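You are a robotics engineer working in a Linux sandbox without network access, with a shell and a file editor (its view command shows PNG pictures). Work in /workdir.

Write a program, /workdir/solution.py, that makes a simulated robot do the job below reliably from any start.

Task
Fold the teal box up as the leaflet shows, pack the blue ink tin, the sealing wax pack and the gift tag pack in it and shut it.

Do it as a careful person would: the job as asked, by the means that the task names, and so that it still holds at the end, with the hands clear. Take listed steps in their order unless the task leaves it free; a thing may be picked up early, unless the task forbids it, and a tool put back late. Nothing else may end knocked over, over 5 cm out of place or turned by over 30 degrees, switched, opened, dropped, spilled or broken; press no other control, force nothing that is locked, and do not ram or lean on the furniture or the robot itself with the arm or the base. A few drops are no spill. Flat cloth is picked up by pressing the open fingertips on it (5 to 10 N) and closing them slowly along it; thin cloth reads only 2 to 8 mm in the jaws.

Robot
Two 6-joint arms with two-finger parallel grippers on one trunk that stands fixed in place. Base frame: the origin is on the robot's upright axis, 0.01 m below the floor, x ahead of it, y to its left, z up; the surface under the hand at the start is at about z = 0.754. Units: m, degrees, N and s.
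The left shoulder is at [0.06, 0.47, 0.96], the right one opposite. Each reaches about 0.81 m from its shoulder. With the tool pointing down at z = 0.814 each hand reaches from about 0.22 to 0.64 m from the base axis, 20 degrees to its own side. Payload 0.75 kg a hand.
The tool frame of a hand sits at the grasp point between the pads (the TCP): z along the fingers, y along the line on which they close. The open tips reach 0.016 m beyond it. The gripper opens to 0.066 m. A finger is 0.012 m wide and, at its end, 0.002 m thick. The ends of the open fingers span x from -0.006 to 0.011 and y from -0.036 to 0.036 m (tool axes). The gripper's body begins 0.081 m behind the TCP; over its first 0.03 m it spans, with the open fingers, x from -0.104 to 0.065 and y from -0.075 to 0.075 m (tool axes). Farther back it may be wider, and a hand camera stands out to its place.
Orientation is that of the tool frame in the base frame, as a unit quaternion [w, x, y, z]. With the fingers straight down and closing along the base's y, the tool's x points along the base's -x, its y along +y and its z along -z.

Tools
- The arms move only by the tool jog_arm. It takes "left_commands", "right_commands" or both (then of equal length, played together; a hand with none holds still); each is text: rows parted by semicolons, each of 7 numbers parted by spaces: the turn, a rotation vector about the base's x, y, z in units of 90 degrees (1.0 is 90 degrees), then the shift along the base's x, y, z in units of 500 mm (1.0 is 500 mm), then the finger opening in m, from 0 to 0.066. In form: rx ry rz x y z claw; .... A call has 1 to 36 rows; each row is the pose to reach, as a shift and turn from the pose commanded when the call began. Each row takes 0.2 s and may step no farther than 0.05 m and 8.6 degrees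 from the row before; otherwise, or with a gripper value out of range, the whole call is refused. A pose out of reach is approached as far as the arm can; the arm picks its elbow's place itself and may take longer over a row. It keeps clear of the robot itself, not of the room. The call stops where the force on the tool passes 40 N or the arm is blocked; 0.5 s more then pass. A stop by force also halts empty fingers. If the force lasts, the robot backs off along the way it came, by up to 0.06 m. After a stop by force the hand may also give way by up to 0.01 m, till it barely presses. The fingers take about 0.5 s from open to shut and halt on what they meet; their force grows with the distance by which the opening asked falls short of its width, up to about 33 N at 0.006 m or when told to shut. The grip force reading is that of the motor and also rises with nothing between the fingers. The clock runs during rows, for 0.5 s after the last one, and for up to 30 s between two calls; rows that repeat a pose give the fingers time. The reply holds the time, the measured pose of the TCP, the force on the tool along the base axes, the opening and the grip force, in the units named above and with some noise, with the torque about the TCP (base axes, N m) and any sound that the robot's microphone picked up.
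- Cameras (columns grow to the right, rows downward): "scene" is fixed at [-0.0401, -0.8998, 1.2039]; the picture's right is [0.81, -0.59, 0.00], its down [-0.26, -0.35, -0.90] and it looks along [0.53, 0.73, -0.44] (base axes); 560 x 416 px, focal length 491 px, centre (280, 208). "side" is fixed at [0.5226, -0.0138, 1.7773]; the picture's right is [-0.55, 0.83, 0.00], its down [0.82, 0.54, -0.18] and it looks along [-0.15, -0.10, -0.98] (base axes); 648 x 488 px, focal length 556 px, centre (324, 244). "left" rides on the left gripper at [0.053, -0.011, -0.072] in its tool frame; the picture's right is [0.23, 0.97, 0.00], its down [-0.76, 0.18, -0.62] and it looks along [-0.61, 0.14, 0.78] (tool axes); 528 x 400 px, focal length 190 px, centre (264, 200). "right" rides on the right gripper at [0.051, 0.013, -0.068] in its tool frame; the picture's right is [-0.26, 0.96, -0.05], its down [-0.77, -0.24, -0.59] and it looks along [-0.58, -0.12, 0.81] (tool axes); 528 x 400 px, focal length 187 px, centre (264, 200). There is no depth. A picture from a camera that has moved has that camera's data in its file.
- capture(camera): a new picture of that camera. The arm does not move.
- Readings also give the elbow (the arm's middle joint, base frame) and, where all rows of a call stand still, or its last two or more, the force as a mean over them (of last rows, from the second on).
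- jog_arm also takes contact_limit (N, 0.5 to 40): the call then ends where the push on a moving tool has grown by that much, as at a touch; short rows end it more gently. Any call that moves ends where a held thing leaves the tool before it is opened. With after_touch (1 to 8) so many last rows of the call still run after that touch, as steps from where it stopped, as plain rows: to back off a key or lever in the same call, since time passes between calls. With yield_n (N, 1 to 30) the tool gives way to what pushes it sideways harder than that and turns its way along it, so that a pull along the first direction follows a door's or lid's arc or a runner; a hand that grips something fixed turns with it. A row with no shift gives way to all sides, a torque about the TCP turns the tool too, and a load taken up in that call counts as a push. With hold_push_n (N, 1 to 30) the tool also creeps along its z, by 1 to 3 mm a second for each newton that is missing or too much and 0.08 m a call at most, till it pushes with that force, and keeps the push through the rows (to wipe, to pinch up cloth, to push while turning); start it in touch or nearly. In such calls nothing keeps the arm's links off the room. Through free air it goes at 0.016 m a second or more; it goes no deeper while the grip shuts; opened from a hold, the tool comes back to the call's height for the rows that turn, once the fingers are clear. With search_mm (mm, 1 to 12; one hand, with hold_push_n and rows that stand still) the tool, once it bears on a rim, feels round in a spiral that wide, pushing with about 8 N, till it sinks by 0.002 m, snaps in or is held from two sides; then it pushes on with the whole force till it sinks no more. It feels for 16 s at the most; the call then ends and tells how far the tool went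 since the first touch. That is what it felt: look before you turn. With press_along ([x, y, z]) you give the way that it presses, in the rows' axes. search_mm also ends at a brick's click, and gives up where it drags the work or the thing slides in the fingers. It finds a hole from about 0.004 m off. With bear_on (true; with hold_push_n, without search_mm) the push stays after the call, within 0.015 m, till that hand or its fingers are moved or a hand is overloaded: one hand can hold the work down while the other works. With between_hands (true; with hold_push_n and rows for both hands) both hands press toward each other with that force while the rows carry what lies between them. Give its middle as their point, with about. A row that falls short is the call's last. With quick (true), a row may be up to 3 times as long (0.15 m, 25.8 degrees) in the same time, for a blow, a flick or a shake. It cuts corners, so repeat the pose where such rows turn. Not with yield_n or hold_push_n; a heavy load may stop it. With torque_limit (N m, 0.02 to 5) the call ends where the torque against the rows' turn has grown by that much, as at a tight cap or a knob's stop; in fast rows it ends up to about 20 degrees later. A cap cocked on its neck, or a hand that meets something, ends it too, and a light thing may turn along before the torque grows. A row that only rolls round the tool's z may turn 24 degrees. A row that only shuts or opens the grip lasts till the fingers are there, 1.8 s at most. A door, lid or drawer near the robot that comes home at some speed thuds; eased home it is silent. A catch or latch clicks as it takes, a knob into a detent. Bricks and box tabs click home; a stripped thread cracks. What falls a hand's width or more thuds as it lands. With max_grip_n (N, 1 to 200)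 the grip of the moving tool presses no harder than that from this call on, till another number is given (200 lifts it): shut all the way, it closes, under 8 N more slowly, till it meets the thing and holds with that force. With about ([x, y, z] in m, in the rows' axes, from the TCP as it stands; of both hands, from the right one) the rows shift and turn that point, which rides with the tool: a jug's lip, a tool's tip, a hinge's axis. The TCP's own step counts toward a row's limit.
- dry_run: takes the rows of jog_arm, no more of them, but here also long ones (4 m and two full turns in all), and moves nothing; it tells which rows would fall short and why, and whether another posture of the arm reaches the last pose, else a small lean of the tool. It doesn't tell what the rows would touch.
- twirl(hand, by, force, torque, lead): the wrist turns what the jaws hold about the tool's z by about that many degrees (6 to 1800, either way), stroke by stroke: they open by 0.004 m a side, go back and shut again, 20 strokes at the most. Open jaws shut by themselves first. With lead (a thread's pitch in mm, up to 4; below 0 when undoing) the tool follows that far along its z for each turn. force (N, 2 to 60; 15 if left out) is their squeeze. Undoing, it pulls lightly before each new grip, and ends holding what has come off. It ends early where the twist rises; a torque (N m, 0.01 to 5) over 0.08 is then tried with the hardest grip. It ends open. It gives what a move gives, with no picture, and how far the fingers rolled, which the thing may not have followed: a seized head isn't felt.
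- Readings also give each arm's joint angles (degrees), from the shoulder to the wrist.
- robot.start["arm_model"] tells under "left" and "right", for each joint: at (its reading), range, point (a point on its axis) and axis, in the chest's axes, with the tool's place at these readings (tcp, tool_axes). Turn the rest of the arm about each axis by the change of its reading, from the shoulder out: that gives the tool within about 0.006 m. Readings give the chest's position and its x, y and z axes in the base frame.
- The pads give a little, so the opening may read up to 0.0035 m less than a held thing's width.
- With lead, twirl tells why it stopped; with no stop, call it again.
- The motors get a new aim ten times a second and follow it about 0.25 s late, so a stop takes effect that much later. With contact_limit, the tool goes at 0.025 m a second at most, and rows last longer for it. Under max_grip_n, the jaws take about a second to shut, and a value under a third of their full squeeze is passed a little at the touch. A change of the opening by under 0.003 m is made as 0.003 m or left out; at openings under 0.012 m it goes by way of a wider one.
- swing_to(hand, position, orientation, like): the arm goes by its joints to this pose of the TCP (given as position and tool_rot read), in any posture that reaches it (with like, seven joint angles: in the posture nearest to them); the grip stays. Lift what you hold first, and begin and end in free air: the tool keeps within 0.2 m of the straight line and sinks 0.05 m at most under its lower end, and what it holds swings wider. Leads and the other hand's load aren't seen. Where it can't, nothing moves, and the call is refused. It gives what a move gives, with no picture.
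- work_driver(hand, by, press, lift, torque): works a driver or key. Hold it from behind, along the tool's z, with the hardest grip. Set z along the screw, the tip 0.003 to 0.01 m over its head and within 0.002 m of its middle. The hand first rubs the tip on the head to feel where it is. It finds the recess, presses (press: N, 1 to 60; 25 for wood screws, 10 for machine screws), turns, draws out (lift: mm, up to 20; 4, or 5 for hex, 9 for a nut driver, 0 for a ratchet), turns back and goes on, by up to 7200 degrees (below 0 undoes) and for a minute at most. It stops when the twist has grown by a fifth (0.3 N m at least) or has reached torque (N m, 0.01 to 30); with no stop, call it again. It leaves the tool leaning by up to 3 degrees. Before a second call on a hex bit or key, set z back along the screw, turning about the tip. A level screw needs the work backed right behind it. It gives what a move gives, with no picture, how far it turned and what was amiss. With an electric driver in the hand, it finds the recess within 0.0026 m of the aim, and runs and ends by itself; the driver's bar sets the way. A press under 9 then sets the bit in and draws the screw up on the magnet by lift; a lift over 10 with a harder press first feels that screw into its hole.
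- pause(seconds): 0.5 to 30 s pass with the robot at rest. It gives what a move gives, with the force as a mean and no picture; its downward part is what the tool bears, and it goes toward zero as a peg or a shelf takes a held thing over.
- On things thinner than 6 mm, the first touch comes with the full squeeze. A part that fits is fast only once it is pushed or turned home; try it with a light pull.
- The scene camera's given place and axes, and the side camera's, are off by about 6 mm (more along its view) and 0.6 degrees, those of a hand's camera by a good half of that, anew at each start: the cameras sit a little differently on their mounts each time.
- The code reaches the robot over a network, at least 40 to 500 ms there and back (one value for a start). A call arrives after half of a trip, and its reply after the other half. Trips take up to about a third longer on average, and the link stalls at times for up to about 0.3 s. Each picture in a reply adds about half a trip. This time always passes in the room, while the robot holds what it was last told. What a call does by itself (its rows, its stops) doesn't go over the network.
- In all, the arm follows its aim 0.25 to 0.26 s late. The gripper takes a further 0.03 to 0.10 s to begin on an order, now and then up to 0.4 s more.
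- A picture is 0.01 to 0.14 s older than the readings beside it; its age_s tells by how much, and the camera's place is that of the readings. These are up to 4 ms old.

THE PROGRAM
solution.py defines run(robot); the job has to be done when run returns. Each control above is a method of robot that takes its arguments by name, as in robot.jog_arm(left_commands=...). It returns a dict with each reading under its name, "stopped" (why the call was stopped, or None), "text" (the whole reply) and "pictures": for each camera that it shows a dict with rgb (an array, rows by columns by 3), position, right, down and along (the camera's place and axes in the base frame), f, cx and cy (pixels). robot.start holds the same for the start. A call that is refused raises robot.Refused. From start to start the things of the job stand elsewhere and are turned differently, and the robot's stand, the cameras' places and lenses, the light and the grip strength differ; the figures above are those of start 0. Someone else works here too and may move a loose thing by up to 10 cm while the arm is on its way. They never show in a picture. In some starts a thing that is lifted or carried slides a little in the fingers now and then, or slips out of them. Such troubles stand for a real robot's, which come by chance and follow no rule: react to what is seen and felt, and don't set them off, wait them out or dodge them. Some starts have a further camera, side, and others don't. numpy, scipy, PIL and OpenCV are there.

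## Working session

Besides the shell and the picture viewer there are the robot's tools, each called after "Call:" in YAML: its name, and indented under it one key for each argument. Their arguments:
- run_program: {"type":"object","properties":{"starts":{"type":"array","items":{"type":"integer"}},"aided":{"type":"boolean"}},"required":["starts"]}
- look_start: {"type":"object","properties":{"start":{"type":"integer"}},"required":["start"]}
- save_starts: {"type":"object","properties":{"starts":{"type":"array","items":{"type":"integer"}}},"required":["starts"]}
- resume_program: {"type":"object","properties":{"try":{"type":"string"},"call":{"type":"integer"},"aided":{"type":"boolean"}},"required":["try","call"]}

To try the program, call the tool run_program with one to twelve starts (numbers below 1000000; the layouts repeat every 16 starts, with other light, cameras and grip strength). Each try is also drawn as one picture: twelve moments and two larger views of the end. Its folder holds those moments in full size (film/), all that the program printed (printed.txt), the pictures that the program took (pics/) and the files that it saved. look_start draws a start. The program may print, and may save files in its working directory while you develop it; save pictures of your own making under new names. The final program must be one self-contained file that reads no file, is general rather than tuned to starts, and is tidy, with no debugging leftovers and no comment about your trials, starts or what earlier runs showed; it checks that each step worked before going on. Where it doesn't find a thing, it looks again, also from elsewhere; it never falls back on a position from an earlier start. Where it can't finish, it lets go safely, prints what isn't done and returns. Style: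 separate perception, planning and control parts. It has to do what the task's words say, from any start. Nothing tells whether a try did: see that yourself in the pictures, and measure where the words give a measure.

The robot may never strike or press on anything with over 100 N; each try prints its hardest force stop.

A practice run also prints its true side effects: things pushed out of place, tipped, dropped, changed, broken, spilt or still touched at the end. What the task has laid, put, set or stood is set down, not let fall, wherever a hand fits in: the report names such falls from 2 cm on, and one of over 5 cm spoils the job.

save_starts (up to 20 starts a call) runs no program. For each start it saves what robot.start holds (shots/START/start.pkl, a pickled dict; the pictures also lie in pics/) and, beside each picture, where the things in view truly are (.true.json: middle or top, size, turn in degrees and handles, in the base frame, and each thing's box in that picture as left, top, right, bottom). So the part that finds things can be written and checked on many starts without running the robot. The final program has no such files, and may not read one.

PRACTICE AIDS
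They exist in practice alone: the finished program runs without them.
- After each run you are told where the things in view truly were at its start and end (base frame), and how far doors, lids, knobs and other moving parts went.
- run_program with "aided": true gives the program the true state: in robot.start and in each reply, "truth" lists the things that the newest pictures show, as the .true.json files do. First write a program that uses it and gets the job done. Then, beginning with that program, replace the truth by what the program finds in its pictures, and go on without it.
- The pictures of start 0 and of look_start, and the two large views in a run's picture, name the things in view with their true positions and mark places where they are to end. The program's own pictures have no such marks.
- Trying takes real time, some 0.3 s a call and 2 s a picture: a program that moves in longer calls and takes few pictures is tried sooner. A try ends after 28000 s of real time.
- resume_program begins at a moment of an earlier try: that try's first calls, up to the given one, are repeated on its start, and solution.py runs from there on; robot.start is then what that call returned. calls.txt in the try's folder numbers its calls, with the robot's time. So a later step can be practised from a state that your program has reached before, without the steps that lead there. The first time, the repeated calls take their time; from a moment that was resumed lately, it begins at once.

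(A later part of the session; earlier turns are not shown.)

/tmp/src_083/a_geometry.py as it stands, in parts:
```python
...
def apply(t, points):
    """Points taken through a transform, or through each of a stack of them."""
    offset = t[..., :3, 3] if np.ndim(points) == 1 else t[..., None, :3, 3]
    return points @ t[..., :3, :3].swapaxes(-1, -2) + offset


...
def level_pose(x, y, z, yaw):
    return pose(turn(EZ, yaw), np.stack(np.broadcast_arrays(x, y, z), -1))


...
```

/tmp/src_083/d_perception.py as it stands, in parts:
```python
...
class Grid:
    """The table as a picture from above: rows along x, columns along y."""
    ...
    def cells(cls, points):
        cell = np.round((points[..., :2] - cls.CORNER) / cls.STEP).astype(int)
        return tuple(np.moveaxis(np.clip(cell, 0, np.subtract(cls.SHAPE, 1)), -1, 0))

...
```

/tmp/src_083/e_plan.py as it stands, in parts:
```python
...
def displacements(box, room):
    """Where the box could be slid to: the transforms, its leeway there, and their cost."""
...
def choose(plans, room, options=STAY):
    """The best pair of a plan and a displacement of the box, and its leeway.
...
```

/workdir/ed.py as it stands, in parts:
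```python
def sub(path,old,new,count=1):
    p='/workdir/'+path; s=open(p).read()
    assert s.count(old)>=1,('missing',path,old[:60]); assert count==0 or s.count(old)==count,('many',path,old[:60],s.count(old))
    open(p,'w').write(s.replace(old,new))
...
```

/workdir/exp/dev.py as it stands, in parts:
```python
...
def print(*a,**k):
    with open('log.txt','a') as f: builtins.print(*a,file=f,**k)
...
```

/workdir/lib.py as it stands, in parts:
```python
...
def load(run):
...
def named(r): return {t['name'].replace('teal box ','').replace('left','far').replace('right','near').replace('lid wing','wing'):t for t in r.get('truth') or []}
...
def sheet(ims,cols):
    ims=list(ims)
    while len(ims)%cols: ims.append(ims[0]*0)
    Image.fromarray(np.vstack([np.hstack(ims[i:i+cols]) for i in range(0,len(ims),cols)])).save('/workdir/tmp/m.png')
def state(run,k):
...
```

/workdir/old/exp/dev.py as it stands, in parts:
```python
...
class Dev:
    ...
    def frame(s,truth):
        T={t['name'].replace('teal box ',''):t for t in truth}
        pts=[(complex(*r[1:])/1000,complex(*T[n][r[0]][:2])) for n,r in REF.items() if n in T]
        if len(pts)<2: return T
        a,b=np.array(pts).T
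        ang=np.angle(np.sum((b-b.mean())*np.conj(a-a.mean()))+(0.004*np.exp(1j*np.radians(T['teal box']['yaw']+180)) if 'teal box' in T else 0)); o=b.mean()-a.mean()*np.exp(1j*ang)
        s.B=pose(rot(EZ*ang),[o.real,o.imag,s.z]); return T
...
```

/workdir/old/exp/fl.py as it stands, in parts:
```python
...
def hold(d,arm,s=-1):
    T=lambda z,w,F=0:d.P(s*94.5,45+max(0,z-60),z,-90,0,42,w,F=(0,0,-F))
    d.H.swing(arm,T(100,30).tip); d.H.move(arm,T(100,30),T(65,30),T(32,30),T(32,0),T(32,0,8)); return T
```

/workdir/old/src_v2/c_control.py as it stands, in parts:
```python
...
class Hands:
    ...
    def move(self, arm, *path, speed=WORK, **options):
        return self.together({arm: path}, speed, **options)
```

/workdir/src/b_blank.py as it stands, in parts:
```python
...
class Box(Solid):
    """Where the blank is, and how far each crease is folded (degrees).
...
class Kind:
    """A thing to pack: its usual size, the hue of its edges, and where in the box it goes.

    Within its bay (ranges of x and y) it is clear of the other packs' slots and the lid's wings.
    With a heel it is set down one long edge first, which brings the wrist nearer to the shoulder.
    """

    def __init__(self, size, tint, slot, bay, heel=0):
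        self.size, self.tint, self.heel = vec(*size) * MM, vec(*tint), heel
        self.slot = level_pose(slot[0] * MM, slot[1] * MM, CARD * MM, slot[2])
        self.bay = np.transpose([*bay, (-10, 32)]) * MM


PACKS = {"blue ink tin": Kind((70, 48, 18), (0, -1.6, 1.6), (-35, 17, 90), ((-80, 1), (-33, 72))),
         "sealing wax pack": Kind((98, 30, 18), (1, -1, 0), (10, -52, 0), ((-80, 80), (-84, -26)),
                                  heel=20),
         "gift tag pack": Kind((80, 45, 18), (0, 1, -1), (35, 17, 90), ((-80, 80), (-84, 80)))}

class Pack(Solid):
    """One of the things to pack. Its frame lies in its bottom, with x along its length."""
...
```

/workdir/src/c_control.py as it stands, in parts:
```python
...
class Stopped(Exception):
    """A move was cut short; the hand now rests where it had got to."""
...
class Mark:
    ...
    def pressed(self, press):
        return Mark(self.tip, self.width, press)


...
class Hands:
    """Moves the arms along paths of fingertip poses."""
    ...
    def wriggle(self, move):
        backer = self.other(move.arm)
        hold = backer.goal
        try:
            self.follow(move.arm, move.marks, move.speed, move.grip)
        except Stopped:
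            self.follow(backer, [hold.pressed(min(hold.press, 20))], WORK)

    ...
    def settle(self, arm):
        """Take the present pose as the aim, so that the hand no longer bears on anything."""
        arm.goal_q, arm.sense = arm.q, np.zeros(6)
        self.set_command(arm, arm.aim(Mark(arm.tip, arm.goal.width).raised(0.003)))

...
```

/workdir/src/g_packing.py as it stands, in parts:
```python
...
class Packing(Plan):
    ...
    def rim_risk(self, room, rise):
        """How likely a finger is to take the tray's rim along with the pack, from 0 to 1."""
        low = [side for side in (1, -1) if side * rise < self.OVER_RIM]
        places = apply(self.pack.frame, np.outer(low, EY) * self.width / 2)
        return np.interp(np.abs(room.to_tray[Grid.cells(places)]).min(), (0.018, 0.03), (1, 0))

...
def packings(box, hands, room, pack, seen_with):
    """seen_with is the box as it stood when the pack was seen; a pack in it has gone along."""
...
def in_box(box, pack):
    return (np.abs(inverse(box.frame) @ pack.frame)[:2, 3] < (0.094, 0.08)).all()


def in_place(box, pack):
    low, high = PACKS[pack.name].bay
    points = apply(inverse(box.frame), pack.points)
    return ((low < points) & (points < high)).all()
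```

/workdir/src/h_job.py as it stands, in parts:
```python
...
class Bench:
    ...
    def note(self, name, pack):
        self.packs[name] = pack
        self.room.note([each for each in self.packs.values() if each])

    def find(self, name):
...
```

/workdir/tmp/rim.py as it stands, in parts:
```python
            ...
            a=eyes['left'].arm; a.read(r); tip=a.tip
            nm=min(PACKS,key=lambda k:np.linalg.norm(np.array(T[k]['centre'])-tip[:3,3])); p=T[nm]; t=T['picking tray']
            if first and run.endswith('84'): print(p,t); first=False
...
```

```bash
cd /workdir && ./py - <<'E'
from ed import *
sub('src/c_control.py','[hold.pressed(min(hold.press, 20))]','[hold]')
sub('src/b_blank.py','(-33, 72)','(-33, 67)'); sub('src/b_blank.py','(-84, 80)','(-84, 67)')
sub('src/b_blank.py',"it is clear of the other packs' slots and the lid's wings.","it is clear of the later packs' slots and of the lid.")
sub('src/h_job.py','for each in self.packs.values() if each])','for each in self.packs.values()\n                        if each and not in_box(self.box, each)])')
E
cat > tmp/pk.py <<'E'
from lib import *
import time
for run in ['083_start%d'%s for s in (76,77,78,79,80,81,82,83,84,85,86,91)]+['080_start%d'%s for s in (52,55,57,58)]:
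    out=[]
    for k,name in enumerate(PACKS):
        try: J=state(run,(12 if '083' in run else 11)+k)
        except IndexError: continue
        ms=[note for n,nm,kw,r,note in load(run) if nm=='measure' and note[1]==name]
        pack=Pack(name,ms[0][4],ms[0][5]); t=time.time()
        P=list(packings(J.box,J.hands,J.room,pack,J.box)); p,m,l=choose(P,J.room,displacements(J.box,J.room))
        out.append('%s lean %d across %.0f risk %.1f/%.1f L%.0f%s'%(p.arm.name[0],p.lean,p.across,p.rim_risk(J.room,0),p.rim_risk(J.room,np.sin(np.radians(p.across))*p.width*1.001),l*1000,'' if np.allclose(m,np.eye(4)) else ' s'))
    print(run,' | '.join(out),'%.1fs'%(time.time()-t))
J=state('083_start91',13); L=load('083_start91'); ms=[note for n,nm,kw,r,note in L if nm=='measure' and n==780][0]; tr=[note for n,nm,kw,r,note in L if nm=='track' and n==770][0]
J.box=Box(*tr[4:6],False); pack=Pack(ms[1],ms[4],ms[5]); J.note(pack.name,pack); print(in_place(J.box,pack),in_box(J.box,pack))
P=list(packings(J.box,J.hands,J.room,pack,J.box)); p,m,l=choose(P,J.room,displacements(J.box,J.room)); print(p.arm.name,p.lean,p.across,l,(m@J.box.frame)[:2,3],J.box.frame[:2,3])
E
./py tmp/pk.py; sed -i 's/^    arr(partial(rolls,on_back=True).*$/    print(s,out); continue/' tmp/ro.py; ./py tmp/ro.py
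```

```text
083_start76 l lean -12 across 0 risk 0.0/0.0 L25 s | l lean 0 across 0 risk 0.0/0.0 L25 s | l lean 12 across 14 risk 0.3/0.0 L25 1.5s
083_start77 l lean 0 across 0 risk 0.3/0.3 L15 | l lean 0 across 0 risk 0.0/0.0 L25 | l lean 0 across 0 risk 0.0/0.0 L25 0.9s
083_start78 l lean 24 across 0 risk 0.0/0.0 L25 | l lean 0 across 0 risk 0.0/0.0 L25 s | l lean 12 across -13 risk 0.0/0.0 L25 1.2s
083_start79 l lean -24 across 0 risk 0.0/0.0 L25 | l lean 0 across 0 risk 0.0/0.0 L25 s | l lean -12 across -15 risk 0.7/0.0 L25 1.6s
083_start80 l lean 24 across 14 risk 1.0/0.5 L24 | l lean -24 across 0 risk 0.0/0.0 L25 s | l lean -24 across -14 risk 1.0/0.0 L3 1.1s
083_start81 l lean -24 across 0 risk 0.0/0.0 L25 | l lean 0 across 0 risk 0.0/0.0 L25 s | l lean -12 across 0 risk 0.0/0.0 L25 1.8s
083_start82 l lean -12 across 0 risk 0.0/0.0 L25 | l lean 0 across 0 risk 0.0/0.0 L25 s | l lean -12 across 0 risk 0.0/0.0 L25 2.0s
083_start83 l lean -24 across 0 risk 0.0/0.0 L24 | l lean 0 across 0 risk 0.0/0.0 L25 s | l lean 12 across 0 risk 0.0/0.0 L25 1.3s
083_start84 l lean -24 across 16 risk 1.0/1.0 L0 | l lean 0 across 0 risk 0.0/0.0 L25 s | l lean 12 across 15 risk 1.0/0.0 L25 2.0s
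083_start85 l lean 36 across 0 risk 0.0/0.0 L2 | l lean 24 across 0 risk 0.0/0.0 L20 | l lean 24 across 0 risk 0.0/0.0 L25 2.6s
083_start86 l lean 12 across 0 risk 0.0/0.0 L25 | l lean 0 across 0 risk 0.0/0.0 L25 | l lean 0 across 0 risk 0.0/0.0 L25 0.9s
083_start91 l lean -24 across 0 risk 0.0/0.0 L25 s | l lean 12 across 0 risk 0.0/0.0 L18 s 6.7s
080_start52 l lean -24 across 0 risk 1.0/1.0 L24 | l lean 0 across 0 risk 0.0/0.0 L25 s | l lean 12 across 15 risk 1.0/0.0 L25 1.9s
080_start55 l lean -24 across 0 risk 0.0/0.0 L24 s | l lean 24 across 0 risk 0.0/0.0 L18 s | l lean 24 across -15 risk 1.0/0.0 L12 s 3.2s
080_start57 l lean -24 across 0 risk 0.0/0.0 L25 | l lean 0 across 0 risk 0.0/0.0 L25 s | l lean 12 across 0 risk 0.0/0.0 L23 1.3s
080_start58 l lean 24 across 15 risk 0.5/0.0 L25 s | l lean 24 across 0 risk 0.0/0.0 L11 s | l lean 24 across -14 risk 0.5/0.0 L14 s 4.1s
True True
right 0 0.0 0.025 [ 0.28 -0.1 ] [ 0.28 -0.1 ]
48 ['retry l27 20 l move 11 reach']
49 ['retry l31 23 l move 11 trunk']
50 ['retry l27 15 l move 9 trunk']
52 ['retry l30 11 l move 11 trunk']
53 ['retry l27 7 l move 11 trunk']
54 ['retry l27 16 l move 11 trunk']
55 ['retry l31 15 r move 18 reach']
57 ['retry l27 15 l move 9 joint']
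58 ['retry l27 12 l move 9 joint']
59 ['retry l27 10 l move 9 joint']
60 ['retry l33 5 r move 20 joint']
61 ['retry l27 19 l move 11 reach']
```

```bash
cd /workdir && cat > tmp/tm.py <<'E'
from lib import *
ims=[]
for run in ['083_start%d'%s for s in (80,81,82,83,84,85,86)]+['080_start55','076_start40','080_start57','080_start58','083_start91']+['083_start%d'%s for s in (76,77,78,79)]:
    J=state(run,1); r=J.room; T={}
    for n,nm,kw,rr,note in load(run)[:60]: T.update(named(rr))
    im=np.zeros(Grid.SHAPE+(3,),'u1'); im[r.free]=(60,120,60); im[r.to_tray<0]=(200,200,200); im[r.to_packs<0]=(200,160,0); k=3
    im=cv2.resize(im,None,fx=k,fy=k,interpolation=0); t=T['picking tray']; F=level_pose(*t['centre'][:2],0,t['yaw'])
    c=apply(F,np.array([(a*t['size'][0]/2,b*t['size'][1]/2,0) for a,b in((1,1),(1,-1),(-1,-1),(-1,1))])); i,j=Grid.cells(c)
    cv2.polylines(im,[np.int32(np.c_[j,i]*k+1)],True,(255,0,0)); ci,cj=int(i.mean()*k),int(j.mean()*k)
    im=np.pad(im,((150,150),(150,150),(0,0)))[ci+20:ci+280,cj+20:cj+280][::-1,::-1].copy(); cv2.putText(im,str(int(run.split('start')[1])%16),(3,14),0,.5,(255,255,0)); ims.append(im)
sheet(ims,6)
E
./py tmp/tm.py; sed -n '/^class Grid/,/^def /p' src/d_perception.py
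```

```text
class Grid:
    """The table as a picture from above: rows along x, columns along y."""

    STEP, CORNER, SHAPE = 0.004, vec(0.05, -0.8), (200, 375)

    @classmethod
    def points(cls, z):
        xy = np.indices(cls.SHAPE).transpose(1, 2, 0) * cls.STEP + cls.CORNER
        return np.dstack([xy, np.full(cls.SHAPE, z)])

    @classmethod
    def of(cls, view, image, z):
        points = cls.points(z)
        image = np.where(view.hidden, np.nan, image).astype(np.float32)
        return sample(image, np.where(view.ahead(points)[..., None], view.project(points), -9))

    @classmethod
    def cells(cls, points):
        cell = np.round((points[..., :2] - cls.CORNER) / cls.STEP).astype(int)
        return tuple(np.moveaxis(np.clip(cell, 0, np.subtract(cls.SHAPE, 1)), -1, 0))

    @classmethod
    def tops(cls, solid):
        """The z of the highest part of the solid over each cell; 0 beside it."""
        tops = np.zeros(cls.SHAPE, np.float32)
        cells, z = np.int32(cls.cells(solid.points)).T[:, ::-1], solid.points[:, 2]
        terraces = [(top, part[z[part] > top - 0.03]) for part in solid.parts
                    for top in np.arange(z[part].max(), z[part].min() - MM, -0.03)]
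        for top, part in sorted(terraces, key=lambda terrace: terrace[0]):
            cv2.fillConvexPoly(tops, cv2.convexHull(cells[part]), top)
        return tops

    @classmethod
    def distances(cls, mask):
        """How far each cell is from the marked ones; negative among them."""
        outside, inside = (cv2.distanceTransform(np.uint8(m), cv2.DIST_L2, 5).clip(0.5, 999)
                           for m in (~mask, mask))
        return (outside - inside) * cls.STEP


def disc(radius):
```

View /workdir/tmp/m.png

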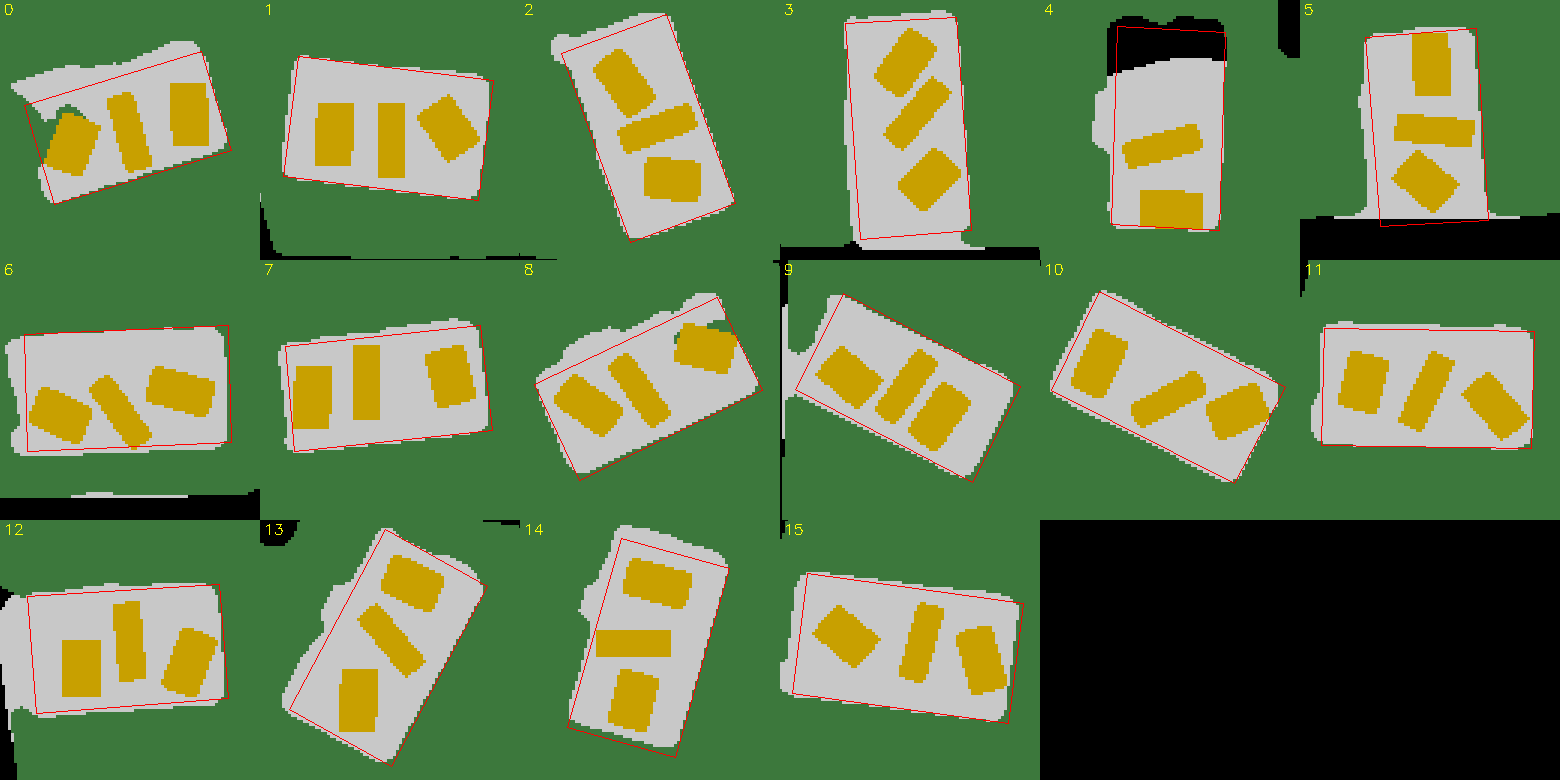

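```bash
cd /workdir && cat > exp/c.py <<'E'
VERBOSE={'lock','pack'}; SNAP={'lock'}
_r2=Hands.run; _fo=Hands.follow; cnt=[-99]
def which(): return [2,4,8,9,-9,9,-12,2,10,8][int(round(abs(J.robot._r.start['right_position'][0])*1e4))%10]
def _frun(self,move):
    if cnt[0]>=0: cnt[0]+=1
    _r2(self,move)
    if 'lock' in J.label and cnt[0]<0 and move.marks[-1].press==22: cnt[0]=0
    if cnt[0]==which()>0: cnt[0]+=50; print('   FORCED STOP',which()); [self.settle(a) for a in self.arms]; raise Stopped('test')
def _ffo(self,arm,*a):
    _fo(self,arm,*a)
    if cnt[0]==-which()>0: cnt[0]+=50; print('   FORCED STOP',which()); [self.settle(a) for a in self.arms]; raise Stopped('test')
Hands.run=_frun; Hands.follow=_ffo
E
./mk c
```

```text
(no output)
```

Call:
run_program:
  starts: [87,88,89,90,92,93,94,95,96,100,107,116]
  aided: true

```text
start 87: the program ran to its end; ended at 2001 s after 840 calls; force stops 1, the hardest at 46 N; side effects: none; picture: runs/084_start87/film.png
truly, at the start (base frame, m): teal box middle [0.454, -0.203, 0.75], turned 173.0 degrees; blue ink tin middle [0.536, 0.053, 0.762], turned -168.0 degrees; teal box inside top [0.453, -0.205, 0.752], turned 173.0 degrees; sealing wax pack middle [0.526, 0.166, 0.763], turned 176.0 degrees; gift tag pack middle [0.509, 0.238, 0.762], turned -3.0 degrees; teal box right front ear middle [0.347, -0.082, 0.75], turned to -0.0 degrees (shut 90.0, open 0.0); teal box right side middle [0.334, -0.188, 0.75], turned to 0.0 degrees (shut 90.0, open 0.0); teal box front wall middle [0.467, -0.096, 0.75], turned to -0.0 degrees (shut 90.0, open 0.0); teal box wall top middle [0.471, -0.066, 0.75], turned to -0.0 degrees (shut 90.0, open 0.0); teal box right back ear middle [0.321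, -0.295, 0.75], turned to 0.0 degrees (shut 90.0, open 0.0); teal box inner wall middle [0.474, -0.037, 0.75], turned to -0.0 degrees (shut 90.0, open 0.0); picking tray middle [0.518, 0.139, 0.755], turned 6.0 degrees; teal box back wall middle [0.44, -0.311, 0.75], turned to -0.0 degrees (shut 90.0, open 0.0); teal box left front ear middle [0.587, -0.112, 0.75], turned to -0.0 degrees (shut 90.0, open 0.0); teal box left side middle [0.573, -0.218, 0.75], turned to 0.0 degrees (shut 90.0, open 0.0); teal box right lid wing middle [0.318, -0.403, 0.75], turned to 0.0 degrees (shut 90.0, open 0.0)
truly, at the end (base frame, m): teal box middle [0.385, -0.079, 0.75], turned 174.0 degrees; blue ink tin middle [0.352, -0.058, 0.761], turned 85.0 degrees; teal box inside top [0.385, -0.08, 0.752], turned 174.0 degrees; sealing wax pack middle [0.388, -0.133, 0.762], turned 172.0 degrees; gift tag pack middle [0.42, -0.07, 0.761], turned -96.0 degrees; teal box back wall middle [0.376, -0.161, 0.777], turned to 87.7 degrees (shut 90.0, open 0.0); teal box right back ear middle [0.312, -0.15, 0.777], turned to 89.5 degrees (shut 90.0, open 0.0); teal box left back ear middle [0.441, -0.163, 0.777], turned to 89.5 degrees (shut 90.0, open 0.0); teal box lid middle [0.384, -0.086, 0.802], turned to 93.1 degrees (shut 90.0, open 0.0); teal box right lid wing middle [0.297, -0.073, 0.782], turned to 93.3 degrees (shut 90.0, open 0.0); teal box right side middle [0.292, -0.069, 0.777], turned to 89.8 degrees (shut 90.0, open 0.0); teal box left lid wing middle [0.472, -0.092, 0.782], turned to 94.8 degrees (shut 90.0, open 0.0); picking tray middle [0.521, 0.138, 0.755], turned 6.0 degrees; teal box left side middle [0.479, -0.089, 0.777], turned to 89.8 degrees (shut 90.0, open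 0.0)
truly, parts that move: teal box right front ear turns from 90 (shut) to 0 (open) degrees: -0 at the start, -21.3 to 142.8 on the way, 89.6 at the end; teal box right side turns from 90 (shut) to 0 (open) degrees: 0 at the start, 0 to 143.8 on the way, 89.8 at the end; teal box front wall turns from 90 (shut) to 0 (open) degrees: -0 at the start, -3.1 to 91.2 on the way, 89.5 at the end; teal box wall top turns from 90 (shut) to 0 (open) degrees: -0 at the start, -0.1 to 97.5 on the way, 87.9 at the end; teal box right back ear turns from 90 (shut) to 0 (open) degrees: 0 at the start, -21.2 to 153.3 on the way, 89.5 at the end; teal box inner wall turns from 90 (shut) to 0 (open) degrees: -0 at the start, -0 to 110 on the way, 91.3 at the end; teal box back wall turns from 90 (shut) to 0 (open) degrees: -0 at the start, -1.7 to 90.5 on the way, 87.7 at the end; teal box left front ear turns from 90 (shut) to 0 (open) degrees: -0 at the start, -27.8 to 141.5 on the way, 89.6 at the end
shut the lid | 63 moved 1 3 0 err -1 5 0.7
  838 met 0.80 moved -1 6 0 err -1 3 0.6 BW 88/88 lid 92/93 LF 90/87
MARK call 839 t 1997.1

start 88: the program ran to its end; ended at 2015 s after 1006 calls; force stops 0; side effects: none; picture: runs/084_start88/film.png
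truly, at the start (base frame, m): teal box middle [0.396, -0.152, 0.744], turned -171.0 degrees; blue ink tin middle [0.536, 0.102, 0.756], turned 77.0 degrees; teal box inside top [0.397, -0.153, 0.746], turned -171.0 degrees; sealing wax pack middle [0.481, 0.188, 0.756], turned -142.0 degrees; gift tag pack middle [0.46, 0.256, 0.756], turned 52.0 degrees; teal box front wall middle [0.379, -0.045, 0.744], turned to -0.0 degrees (shut 90.0, open 0.0); teal box right front ear middle [0.26, -0.065, 0.744], turned to -0.0 degrees (shut 90.0, open 0.0); teal box right side middle [0.277, -0.171, 0.744], turned to 0.0 degrees (shut 90.0, open 0.0); teal box wall top middle [0.375, -0.015, 0.744], turned to -0.0 degrees (shut 90.0, open 0.0); teal box inner wall middle [0.37, 0.014, 0.744], turned to -0.0 degrees (shut 90.0, open 0.0); teal box back wall middle [0.413, -0.259, 0.744], turned to -0.0 degrees (shut 90.0, open 0.0); teal box left front ear middle [0.498, -0.026, 0.744], turned to -0.0 degrees (shut 90.0, open 0.0); teal box right back ear middle [0.294, -0.277, 0.744], turned to 0.0 degrees (shut 90.0, open 0.0); teal box left side middle [0.515, -0.133, 0.744], turned to 0.0 degrees (shut 90.0, open 0.0); teal box left back ear middle [0.532, -0.239, 0.744], turned to 0.0 degrees (shut 90.0, open 0.0); picking tray middle [0.485, 0.175, 0.749], turned 26.0 degrees
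truly, at the end (base frame, m): teal box middle [0.374, -0.058, 0.744], turned 175.0 degrees; blue ink tin middle [0.345, -0.033, 0.755], turned 85.0 degrees; teal box inside top [0.374, -0.06, 0.746], turned 175.0 degrees; sealing wax pack middle [0.381, -0.111, 0.755], turned -5.0 degrees; gift tag pack middle [0.408, -0.045, 0.755], turned -96.0 degrees; teal box back wall middle [0.366, -0.14, 0.771], turned to 87.7 degrees (shut 90.0, open 0.0); teal box right back ear middle [0.302, -0.13, 0.771], turned to 89.5 degrees (shut 90.0, open 0.0); teal box left back ear middle [0.431, -0.142, 0.771], turned to 89.5 degrees (shut 90.0, open 0.0); picking tray middle [0.485, 0.175, 0.749], turned 26.0 degrees; teal box lid middle [0.374, -0.065, 0.796], turned to 93.4 degrees (shut 90.0, open 0.0); teal box right lid wing middle [0.286, -0.054, 0.775], turned to 94.0 degrees (shut 90.0, open 0.0); teal box right side middle [0.281, -0.049, 0.771], turned to 89.7 degrees (shut 90.0, open 0.0); teal box left lid wing middle [0.462, -0.071, 0.775], turned to 92.0 degrees (shut 90.0, open 0.0); teal box left side middle [0.468, -0.067, 0.771], turned to 89.7 degrees (shut 90.0, open 0.0); teal box wall top middle [0.382, 0.02, 0.797], turned to 90.5 degrees (shut 90.0, open 0.0); lotion bottle middle [0.685, 0.329, 0.829], turned -127.0 degrees
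truly, parts that move: teal box front wall turns from 90 (shut) to 0 (open) degrees: -0 at the start, -2.6 to 90.8 on the way, 89.5 at the end; teal box right front ear turns from 90 (shut) to 0 (open) degrees: -0 at the start, -19.3 to 141.5 on the way, 89.6 at the end; teal box right side turns from 90 (shut) to 0 (open) degrees: 0 at the start, 0 to 142.4 on the way, 89.7 at the end; teal box wall top turns from 90 (shut) to 0 (open) degrees: -0 at the start, -0.2 to 98.3 on the way, 90.5 at the end; teal box inner wall turns from 90 (shut) to 0 (open) degrees: -0 at the start, -0 to 109.5 on the way, 89.8 at the end; teal box back wall turns from 90 (shut) to 0 (open) degrees: -0 at the start, -2.3 to 90.5 on the way, 87.7 at the end; teal box left front ear turns from 90 (shut) to 0 (open) degrees: -0 at the start, -26.9 to 141.3 on the way, 89.6 at the end; teal box right back ear turns from 90 (shut) to 0 (open) degrees: 0 at the start, -19.3 to 153.2 on the way, 89.5 at the end
shut the lid | 4 moved 2 2 0 err 3 2 -0.3
  1004 met 0.83 moved -1 6 0 err 2 1 0.1 BW 89/88 lid 92/93 LF 90/85
MARK call 1005 t 2011.7

start 89: the program ran to its end; ended at 1722 s after 863 calls; force stops 0; side effects: none; picture: runs/084_start89/film.png
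truly, at the start (base frame, m): teal box middle [0.362, -0.08, 0.746], turned 177.0 degrees; blue ink tin middle [0.417, 0.364, 0.758], turned -131.0 degrees; teal box inside top [0.362, -0.082, 0.748], turned 177.0 degrees; sealing wax pack middle [0.404, 0.287, 0.757], turned -38.0 degrees; gift tag pack middle [0.366, 0.241, 0.759], turned -41.0 degrees; teal box right front ear middle [0.247, 0.033, 0.746], turned to -0.0 degrees (shut 90.0, open 0.0); teal box right side middle [0.241, -0.074, 0.746], turned to 0.0 degrees (shut 90.0, open 0.0); teal box front wall middle [0.367, 0.028, 0.746], turned to -0.0 degrees (shut 90.0, open 0.0); picking tray middle [0.404, 0.287, 0.751], turned 153.0 degrees; teal box wall top middle [0.368, 0.058, 0.746], turned to -0.0 degrees (shut 90.0, open 0.0); teal box inner wall middle [0.37, 0.087, 0.746], turned to -0.0 degrees (shut 90.0, open 0.0); teal box right back ear middle [0.236, -0.182, 0.746], turned to 0.0 degrees (shut 90.0, open 0.0); teal box back wall middle [0.356, -0.188, 0.746], turned to -0.0 degrees (shut 90.0, open 0.0); teal box left front ear middle [0.487, 0.021, 0.746], turned to -0.0 degrees (shut 90.0, open 0.0); teal box left side middle [0.482, -0.086, 0.746], turned to 0.0 degrees (shut 90.0, open 0.0); teal box left back ear middle [0.477, -0.194, 0.746], turned to 0.0 degrees (shut 90.0, open 0.0)
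truly, at the end (base frame, m): teal box middle [0.36, -0.058, 0.746], turned -165.0 degrees; blue ink tin middle [0.32, -0.05, 0.757], turned 105.0 degrees; teal box inside top [0.361, -0.06, 0.748], turned -165.0 degrees; sealing wax pack middle [0.379, -0.104, 0.757], turned 15.0 degrees; gift tag pack middle [0.389, -0.032, 0.758], turned 105.0 degrees; picking tray middle [0.404, 0.287, 0.751], turned 153.0 degrees; teal box right back ear middle [0.318, -0.151, 0.773], turned to 89.5 degrees (shut 90.0, open 0.0); teal box back wall middle [0.382, -0.138, 0.773], turned to 87.6 degrees (shut 90.0, open 0.0); teal box right lid wing middle [0.277, -0.085, 0.779], turned to 95.6 degrees (shut 90.0, open 0.0); teal box left back ear middle [0.443, -0.117, 0.773], turned to 89.5 degrees (shut 90.0, open 0.0); teal box right side middle [0.269, -0.083, 0.773], turned to 89.7 degrees (shut 90.0, open 0.0); teal box lid middle [0.362, -0.065, 0.8], turned to 92.1 degrees (shut 90.0, open 0.0); box leaflet middle [0.643, -0.207, 0.878], turned -93.0 degrees; teal box wall top middle [0.339, 0.017, 0.8], turned to 86.6 degrees (shut 90.0, open 0.0); teal box left front ear middle [0.402, 0.034, 0.773], turned to 89.6 degrees (shut 90.0, open 0.0)
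truly, parts that move: teal box right front ear turns from 90 (shut) to 0 (open) degrees: -0 at the start, -16.4 to 141.2 on the way, 89.6 at the end; teal box right side turns from 90 (shut) to 0 (open) degrees: 0 at the start, 0 to 142 on the way, 89.7 at the end; teal box front wall turns from 90 (shut) to 0 (open) degrees: -0 at the start, -1.9 to 91 on the way, 89.5 at the end; teal box wall top turns from 90 (shut) to 0 (open) degrees: -0 at the start, -0.1 to 95 on the way, 86.6 at the end; teal box inner wall turns from 90 (shut) to 0 (open) degrees: -0 at the start, -0 to 110.3 on the way, 92.6 at the end; teal box right back ear turns from 90 (shut) to 0 (open) degrees: 0 at the start, -16.3 to 153.4 on the way, 89.5 at the end; teal box back wall turns from 90 (shut) to 0 (open) degrees: -0 at the start, -4.8 to 90.5 on the way, 87.6 at the end; teal box left front ear turns from 90 (shut) to 0 (open) degrees: -0 at the start, -21.5 to 141.6 on the way, 89.6 at the end
shut the lid |  moved -3 0 0 err -1 3 0.4
  861 met 0.77 moved -2 4 -0 err -0 1 0.2 BW 89/88 lid 90/92 LF 90/88
MARK call 862 t 1718.9

start 90: the program ran to its end; ended at 1690 s after 795 calls; force stops 0; side effects: none; picture: runs/084_start90/film.png
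truly, at the start (base frame, m): teal box middle [0.377, -0.246, 0.746], turned 176.0 degrees; blue ink tin middle [0.42, 0.009, 0.757], turned -63.0 degrees; teal box inside top [0.377, -0.248, 0.748], turned 176.0 degrees; sealing wax pack middle [0.436, 0.102, 0.757], turned -63.0 degrees; gift tag pack middle [0.483, 0.195, 0.758], turned 155.0 degrees; picking tray middle [0.449, 0.102, 0.751], turned -27.0 degrees; teal box right front ear middle [0.265, -0.13, 0.746], turned to -0.0 degrees (shut 90.0, open 0.0); teal box front wall middle [0.385, -0.138, 0.746], turned to -0.0 degrees (shut 90.0, open 0.0); teal box right side middle [0.257, -0.238, 0.746], turned to 0.0 degrees (shut 90.0, open 0.0); teal box wall top middle [0.387, -0.108, 0.746], turned to -0.0 degrees (shut 90.0, open 0.0); teal box inner wall middle [0.389, -0.079, 0.746], turned to -0.0 degrees (shut 90.0, open 0.0); teal box right back ear middle [0.25, -0.345, 0.746], turned to 0.0 degrees (shut 90.0, open 0.0); teal box left front ear middle [0.505, -0.147, 0.746], turned to -0.0 degrees (shut 90.0, open 0.0); teal box back wall middle [0.37, -0.354, 0.746], turned to -0.0 degrees (shut 90.0, open 0.0); teal box left side middle [0.498, -0.255, 0.746], turned to 0.0 degrees (shut 90.0, open 0.0); teal box left back ear middle [0.49, -0.362, 0.746], turned to 0.0 degrees (shut 90.0, open 0.0)
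truly, at the end (base frame, m): teal box middle [0.332, -0.113, 0.746], turned 169.0 degrees; blue ink tin middle [0.295, -0.093, 0.757], turned -99.0 degrees; teal box inside top [0.332, -0.114, 0.748], turned 169.0 degrees; sealing wax pack middle [0.334, -0.167, 0.756], turned -12.0 degrees; gift tag pack middle [0.366, -0.103, 0.758], turned 79.0 degrees; teal box back wall middle [0.317, -0.194, 0.773], turned to 87.7 degrees (shut 90.0, open 0.0); teal box left back ear middle [0.382, -0.202, 0.773], turned to 89.5 degrees (shut 90.0, open 0.0); teal box right back ear middle [0.254, -0.178, 0.773], turned to 89.5 degrees (shut 90.0, open 0.0); teal box lid middle [0.331, -0.12, 0.798], turned to 93.3 degrees (shut 90.0, open 0.0); teal box left lid wing middle [0.418, -0.133, 0.778], turned to 94.9 degrees (shut 90.0, open 0.0); teal box left side middle [0.425, -0.13, 0.773], turned to 89.8 degrees (shut 90.0, open 0.0); teal box right lid wing middle [0.245, -0.1, 0.778], turned to 92.4 degrees (shut 90.0, open 0.0); teal box right side middle [0.24, -0.095, 0.773], turned to 89.7 degrees (shut 90.0, open 0.0); box leaflet middle [0.679, -0.343, 0.878], turned -89.0 degrees; picking tray middle [0.451, 0.101, 0.751], turned -26.0 degrees; teal box wall top middle [0.347, -0.035, 0.8], turned to 86.7 degrees (shut 90.0, open 0.0)
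truly, parts that move: teal box right front ear turns from 90 (shut) to 0 (open) degrees: -0 at the start, -18.6 to 142.2 on the way, 89.6 at the end; teal box front wall turns from 90 (shut) to 0 (open) degrees: -0 at the start, -3.5 to 90.5 on the way, 89.5 at the end; teal box right side turns from 90 (shut) to 0 (open) degrees: 0 at the start, 0 to 142.9 on the way, 89.7 at the end; teal box wall top turns from 90 (shut) to 0 (open) degrees: -0 at the start, -0.2 to 97.6 on the way, 86.7 at the end; teal box inner wall turns from 90 (shut) to 0 (open) degrees: -0 at the start, -0 to 110 on the way, 92.6 at the end; teal box right back ear turns from 90 (shut) to 0 (open) degrees: 0 at the start, -18.6 to 153.1 on the way, 89.5 at the end; teal box left front ear turns from 90 (shut) to 0 (open) degrees: -0 at the start, -27.8 to 141.9 on the way, 89.6 at the end; teal box back wall turns from 90 (shut) to 0 (open) degrees: -0 at the start, -1.8 to 90.5 on the way, 87.7 at the end
shut the lid | oved 2 4 -0 err -2 4 -0.1
  793 met 0.82 moved 1 4 -1 err -2 -1 -0.1 BW 89/88 lid 91/93 LF 90/86
MARK call 794 t 1686.3

start 92: the program ran to its end; ended at 1869 s after 884 calls; force stops 0; side effects: none; picture: runs/084_start92/film.png
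truly, at the start (base frame, m): teal box middle [0.487, -0.076, 0.744], turned -171.0 degrees; blue ink tin middle [0.481, 0.382, 0.756], turned -6.0 degrees; teal box inside top [0.488, -0.078, 0.746], turned -171.0 degrees; sealing wax pack middle [0.515, 0.318, 0.755], turned -175.0 degrees; gift tag pack middle [0.491, 0.237, 0.755], turned 157.0 degrees; teal box right front ear middle [0.351, 0.011, 0.744], turned to -0.0 degrees (shut 90.0, open 0.0); teal box right side middle [0.368, -0.095, 0.744], turned to 0.0 degrees (shut 90.0, open 0.0); picking tray middle [0.501, 0.322, 0.749], turned -176.0 degrees; teal box front wall middle [0.47, 0.031, 0.744], turned to -0.0 degrees (shut 90.0, open 0.0); teal box right back ear middle [0.385, -0.202, 0.744], turned to 0.0 degrees (shut 90.0, open 0.0); teal box wall top middle [0.465, 0.06, 0.744], turned to -0.0 degrees (shut 90.0, open 0.0); teal box inner wall middle [0.461, 0.089, 0.744], turned to -0.0 degrees (shut 90.0, open 0.0); teal box back wall middle [0.505, -0.183, 0.744], turned to -0.0 degrees (shut 90.0, open 0.0); teal box right lid wing middle [0.413, -0.306, 0.744], turned to 0.0 degrees (shut 90.0, open 0.0); brewer water tank middle [0.742, 0.416, 0.843], turned 54.0 degrees; teal box left front ear middle [0.589, 0.049, 0.744], turned to -0.0 degrees (shut 90.0, open 0.0)
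truly, at the end (base frame, m): teal box middle [0.427, 0.002, 0.744], turned -165.0 degrees; blue ink tin middle [0.387, 0.012, 0.755], turned 104.0 degrees; sealing wax pack middle [0.45, -0.045, 0.754], turned 16.0 degrees; gift tag pack middle [0.457, 0.026, 0.754], turned -75.0 degrees; picking tray middle [0.501, 0.322, 0.749], turned -176.0 degrees; teal box wall top middle [0.407, 0.078, 0.798], turned to 79.7 degrees (shut 90.0, open 0.0); teal box right back ear middle [0.384, -0.09, 0.771], turned to 89.4 degrees (shut 90.0, open 0.0); teal box front wall middle [0.406, 0.082, 0.771], turned to 89.6 degrees (shut 90.0, open 0.0); teal box inner wall middle [0.408, 0.075, 0.773], turned to 99.4 degrees (shut 90.0, open 0.0); teal box lid flap middle [0.409, 0.07, 0.777], turned to 88.0 degrees (shut 90.0, open 0.0); teal box left front ear middle [0.469, 0.095, 0.771], turned to 89.6 degrees (shut 90.0, open 0.0); teal box back wall middle [0.448, -0.078, 0.771], turned to 87.6 degrees (shut 90.0, open 0.0); teal box right lid wing middle [0.342, -0.023, 0.778], turned to 93.4 degrees (shut 90.0, open 0.0)
truly, parts that move: teal box right front ear turns from 90 (shut) to 0 (open) degrees: -0 at the start, -11.4 to 141.9 on the way, 89.6 at the end; teal box right side turns from 90 (shut) to 0 (open) degrees: 0 at the start, 0 to 140.1 on the way, 89.4 at the end; teal box front wall turns from 90 (shut) to 0 (open) degrees: -0 at the start, -1.6 to 91 on the way, 89.6 at the end; teal box right back ear turns from 90 (shut) to 0 (open) degrees: 0 at the start, -11.4 to 152.4 on the way, 89.4 at the end; teal box wall top turns from 90 (shut) to 0 (open) degrees: -0 at the start, -0.1 to 91.1 on the way, 79.7 at the end; teal box inner wall turns from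 90 (shut) to 0 (open) degrees: -0 at the start, -0 to 124.9 on the way, 99.4 at the end; teal box back wall turns from 90 (shut) to 0 (open) degrees: -0 at the start, -1.8 to 90.5 on the way, 87.6 at the end; teal box right lid wing turns from 90 (shut) to 0 (open) degrees: 0 at the start, 0 to 158 on the way, 93.4 at the end
shut the lid | -3 4 0.1
  882 met 0.88 moved -2 6 -0 err -5 4 0.3 WT 90/80 IW 90/99 BW 89/88 lid 91/92 LF 90/88
MARK call 883 t 1865.5

start 93: the program ran to its end; ended at 1975 s after 960 calls; force stops 0; side effects: none; picture: runs/084_start93/film.png
truly, at the start (base frame, m): teal box middle [0.271, 0.004, 0.754], turned -173.0 degrees; blue ink tin middle [0.447, 0.282, 0.766], turned -120.0 degrees; teal box inside top [0.272, 0.002, 0.756], turned -173.0 degrees; sealing wax pack middle [0.374, 0.307, 0.767], turned -139.0 degrees; gift tag pack middle [0.291, 0.353, 0.766], turned -3.0 degrees; teal box left side middle [0.391, 0.019, 0.754], turned to 0.0 degrees (shut 90.0, open 0.0); teal box left back ear middle [0.405, -0.087, 0.754], turned to 0.0 degrees (shut 90.0, open 0.0); teal box back wall middle [0.285, -0.104, 0.754], turned to -0.0 degrees (shut 90.0, open 0.0); teal box left front ear middle [0.377, 0.126, 0.754], turned to -0.0 degrees (shut 90.0, open 0.0); box leaflet middle [0.596, -0.026, 0.885], turned -99.0 degrees; dish soap middle [0.537, 0.461, 0.865], turned 168.0 degrees; teal box front wall middle [0.258, 0.111, 0.754], turned to -0.0 degrees (shut 90.0, open 0.0); teal box left lid wing middle [0.408, -0.195, 0.754], turned to 0.0 degrees (shut 90.0, open 0.0); teal box wall top middle [0.254, 0.141, 0.754], turned to -0.0 degrees (shut 90.0, open 0.0); teal box lid middle [0.299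, -0.206, 0.754], turned to 0.0 degrees (shut 90.0, open 0.0); teal box inner wall middle [0.25, 0.17, 0.754], turned to -0.0 degrees (shut 90.0, open 0.0)
truly, at the end (base frame, m): teal box middle [0.306, -0.009, 0.754], turned -163.0 degrees; blue ink tin middle [0.263, -0.002, 0.765], turned 107.0 degrees; teal box inside top [0.306, -0.011, 0.756], turned -163.0 degrees; sealing wax pack middle [0.33, -0.055, 0.765], turned 17.0 degrees; gift tag pack middle [0.332, 0.02, 0.765], turned 107.0 degrees; picking tray middle [0.364, 0.313, 0.759], turned 62.0 degrees; dish soap middle [0.537, 0.461, 0.865], turned 168.0 degrees; teal box right back ear middle [0.267, -0.103, 0.781], turned to 89.5 degrees (shut 90.0, open 0.0); teal box back wall middle [0.33, -0.088, 0.781], turned to 87.6 degrees (shut 90.0, open 0.0); teal box wall top middle [0.283, 0.066, 0.808], turned to 81.1 degrees (shut 90.0, open 0.0); teal box left front ear middle [0.345, 0.085, 0.781], turned to 89.6 degrees (shut 90.0, open 0.0); teal box front wall middle [0.282, 0.069, 0.781], turned to 89.5 degrees (shut 90.0, open 0.0); teal box inner wall middle [0.284, 0.062, 0.782], turned to 98.1 degrees (shut 90.0, open 0.0); teal box lid flap middle [0.285, 0.058, 0.785], turned to 87.0 degrees (shut 90.0, open 0.0); teal box left back ear middle [0.391, -0.065, 0.781], turned to 89.5 degrees (shut 90.0, open 0.0); teal box right lid wing middle [0.221, -0.039, 0.786], turned to 90.2 degrees (shut 90.0, open 0.0)
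truly, parts that move: teal box left side turns from 90 (shut) to 0 (open) degrees: 0 at the start, 0 to 143.2 on the way, 89.6 at the end; teal box left back ear turns from 90 (shut) to 0 (open) degrees: 0 at the start, -19.4 to 148.8 on the way, 89.5 at the end; teal box back wall turns from 90 (shut) to 0 (open) degrees: -0 at the start, -2.6 to 90.5 on the way, 87.6 at the end; teal box left front ear turns from 90 (shut) to 0 (open) degrees: -0 at the start, -19.4 to 142.1 on the way, 89.6 at the end; teal box front wall turns from 90 (shut) to 0 (open) degrees: -0 at the start, -1.5 to 90.5 on the way, 89.5 at the end; teal box left lid wing turns from 90 (shut) to 0 (open) degrees: 0 at the start, 0 to 160.6 on the way, 94.6 at the end; teal box wall top turns from 90 (shut) to 0 (open) degrees: -0 at the start, -0.1 to 97.6 on the way, 81.1 at the end; teal box lid turns from 90 (shut) to 0 (open) degrees: 0 at the start, -0.8 to 92.6 on the way, 92.6 at the end
shut the lid |  4 0.2
  958 met 0.81 moved -1 7 -0 err -2 -1 -0.4 WT 90/81 IW 90/98 BW 89/88 lid 90/93 LF 90/87
MARK call 959 t 1971.7

start 94: the program ran to its end; ended at 1778 s after 803 calls; force stops 0; side effects: none; picture: runs/084_start94/film.png
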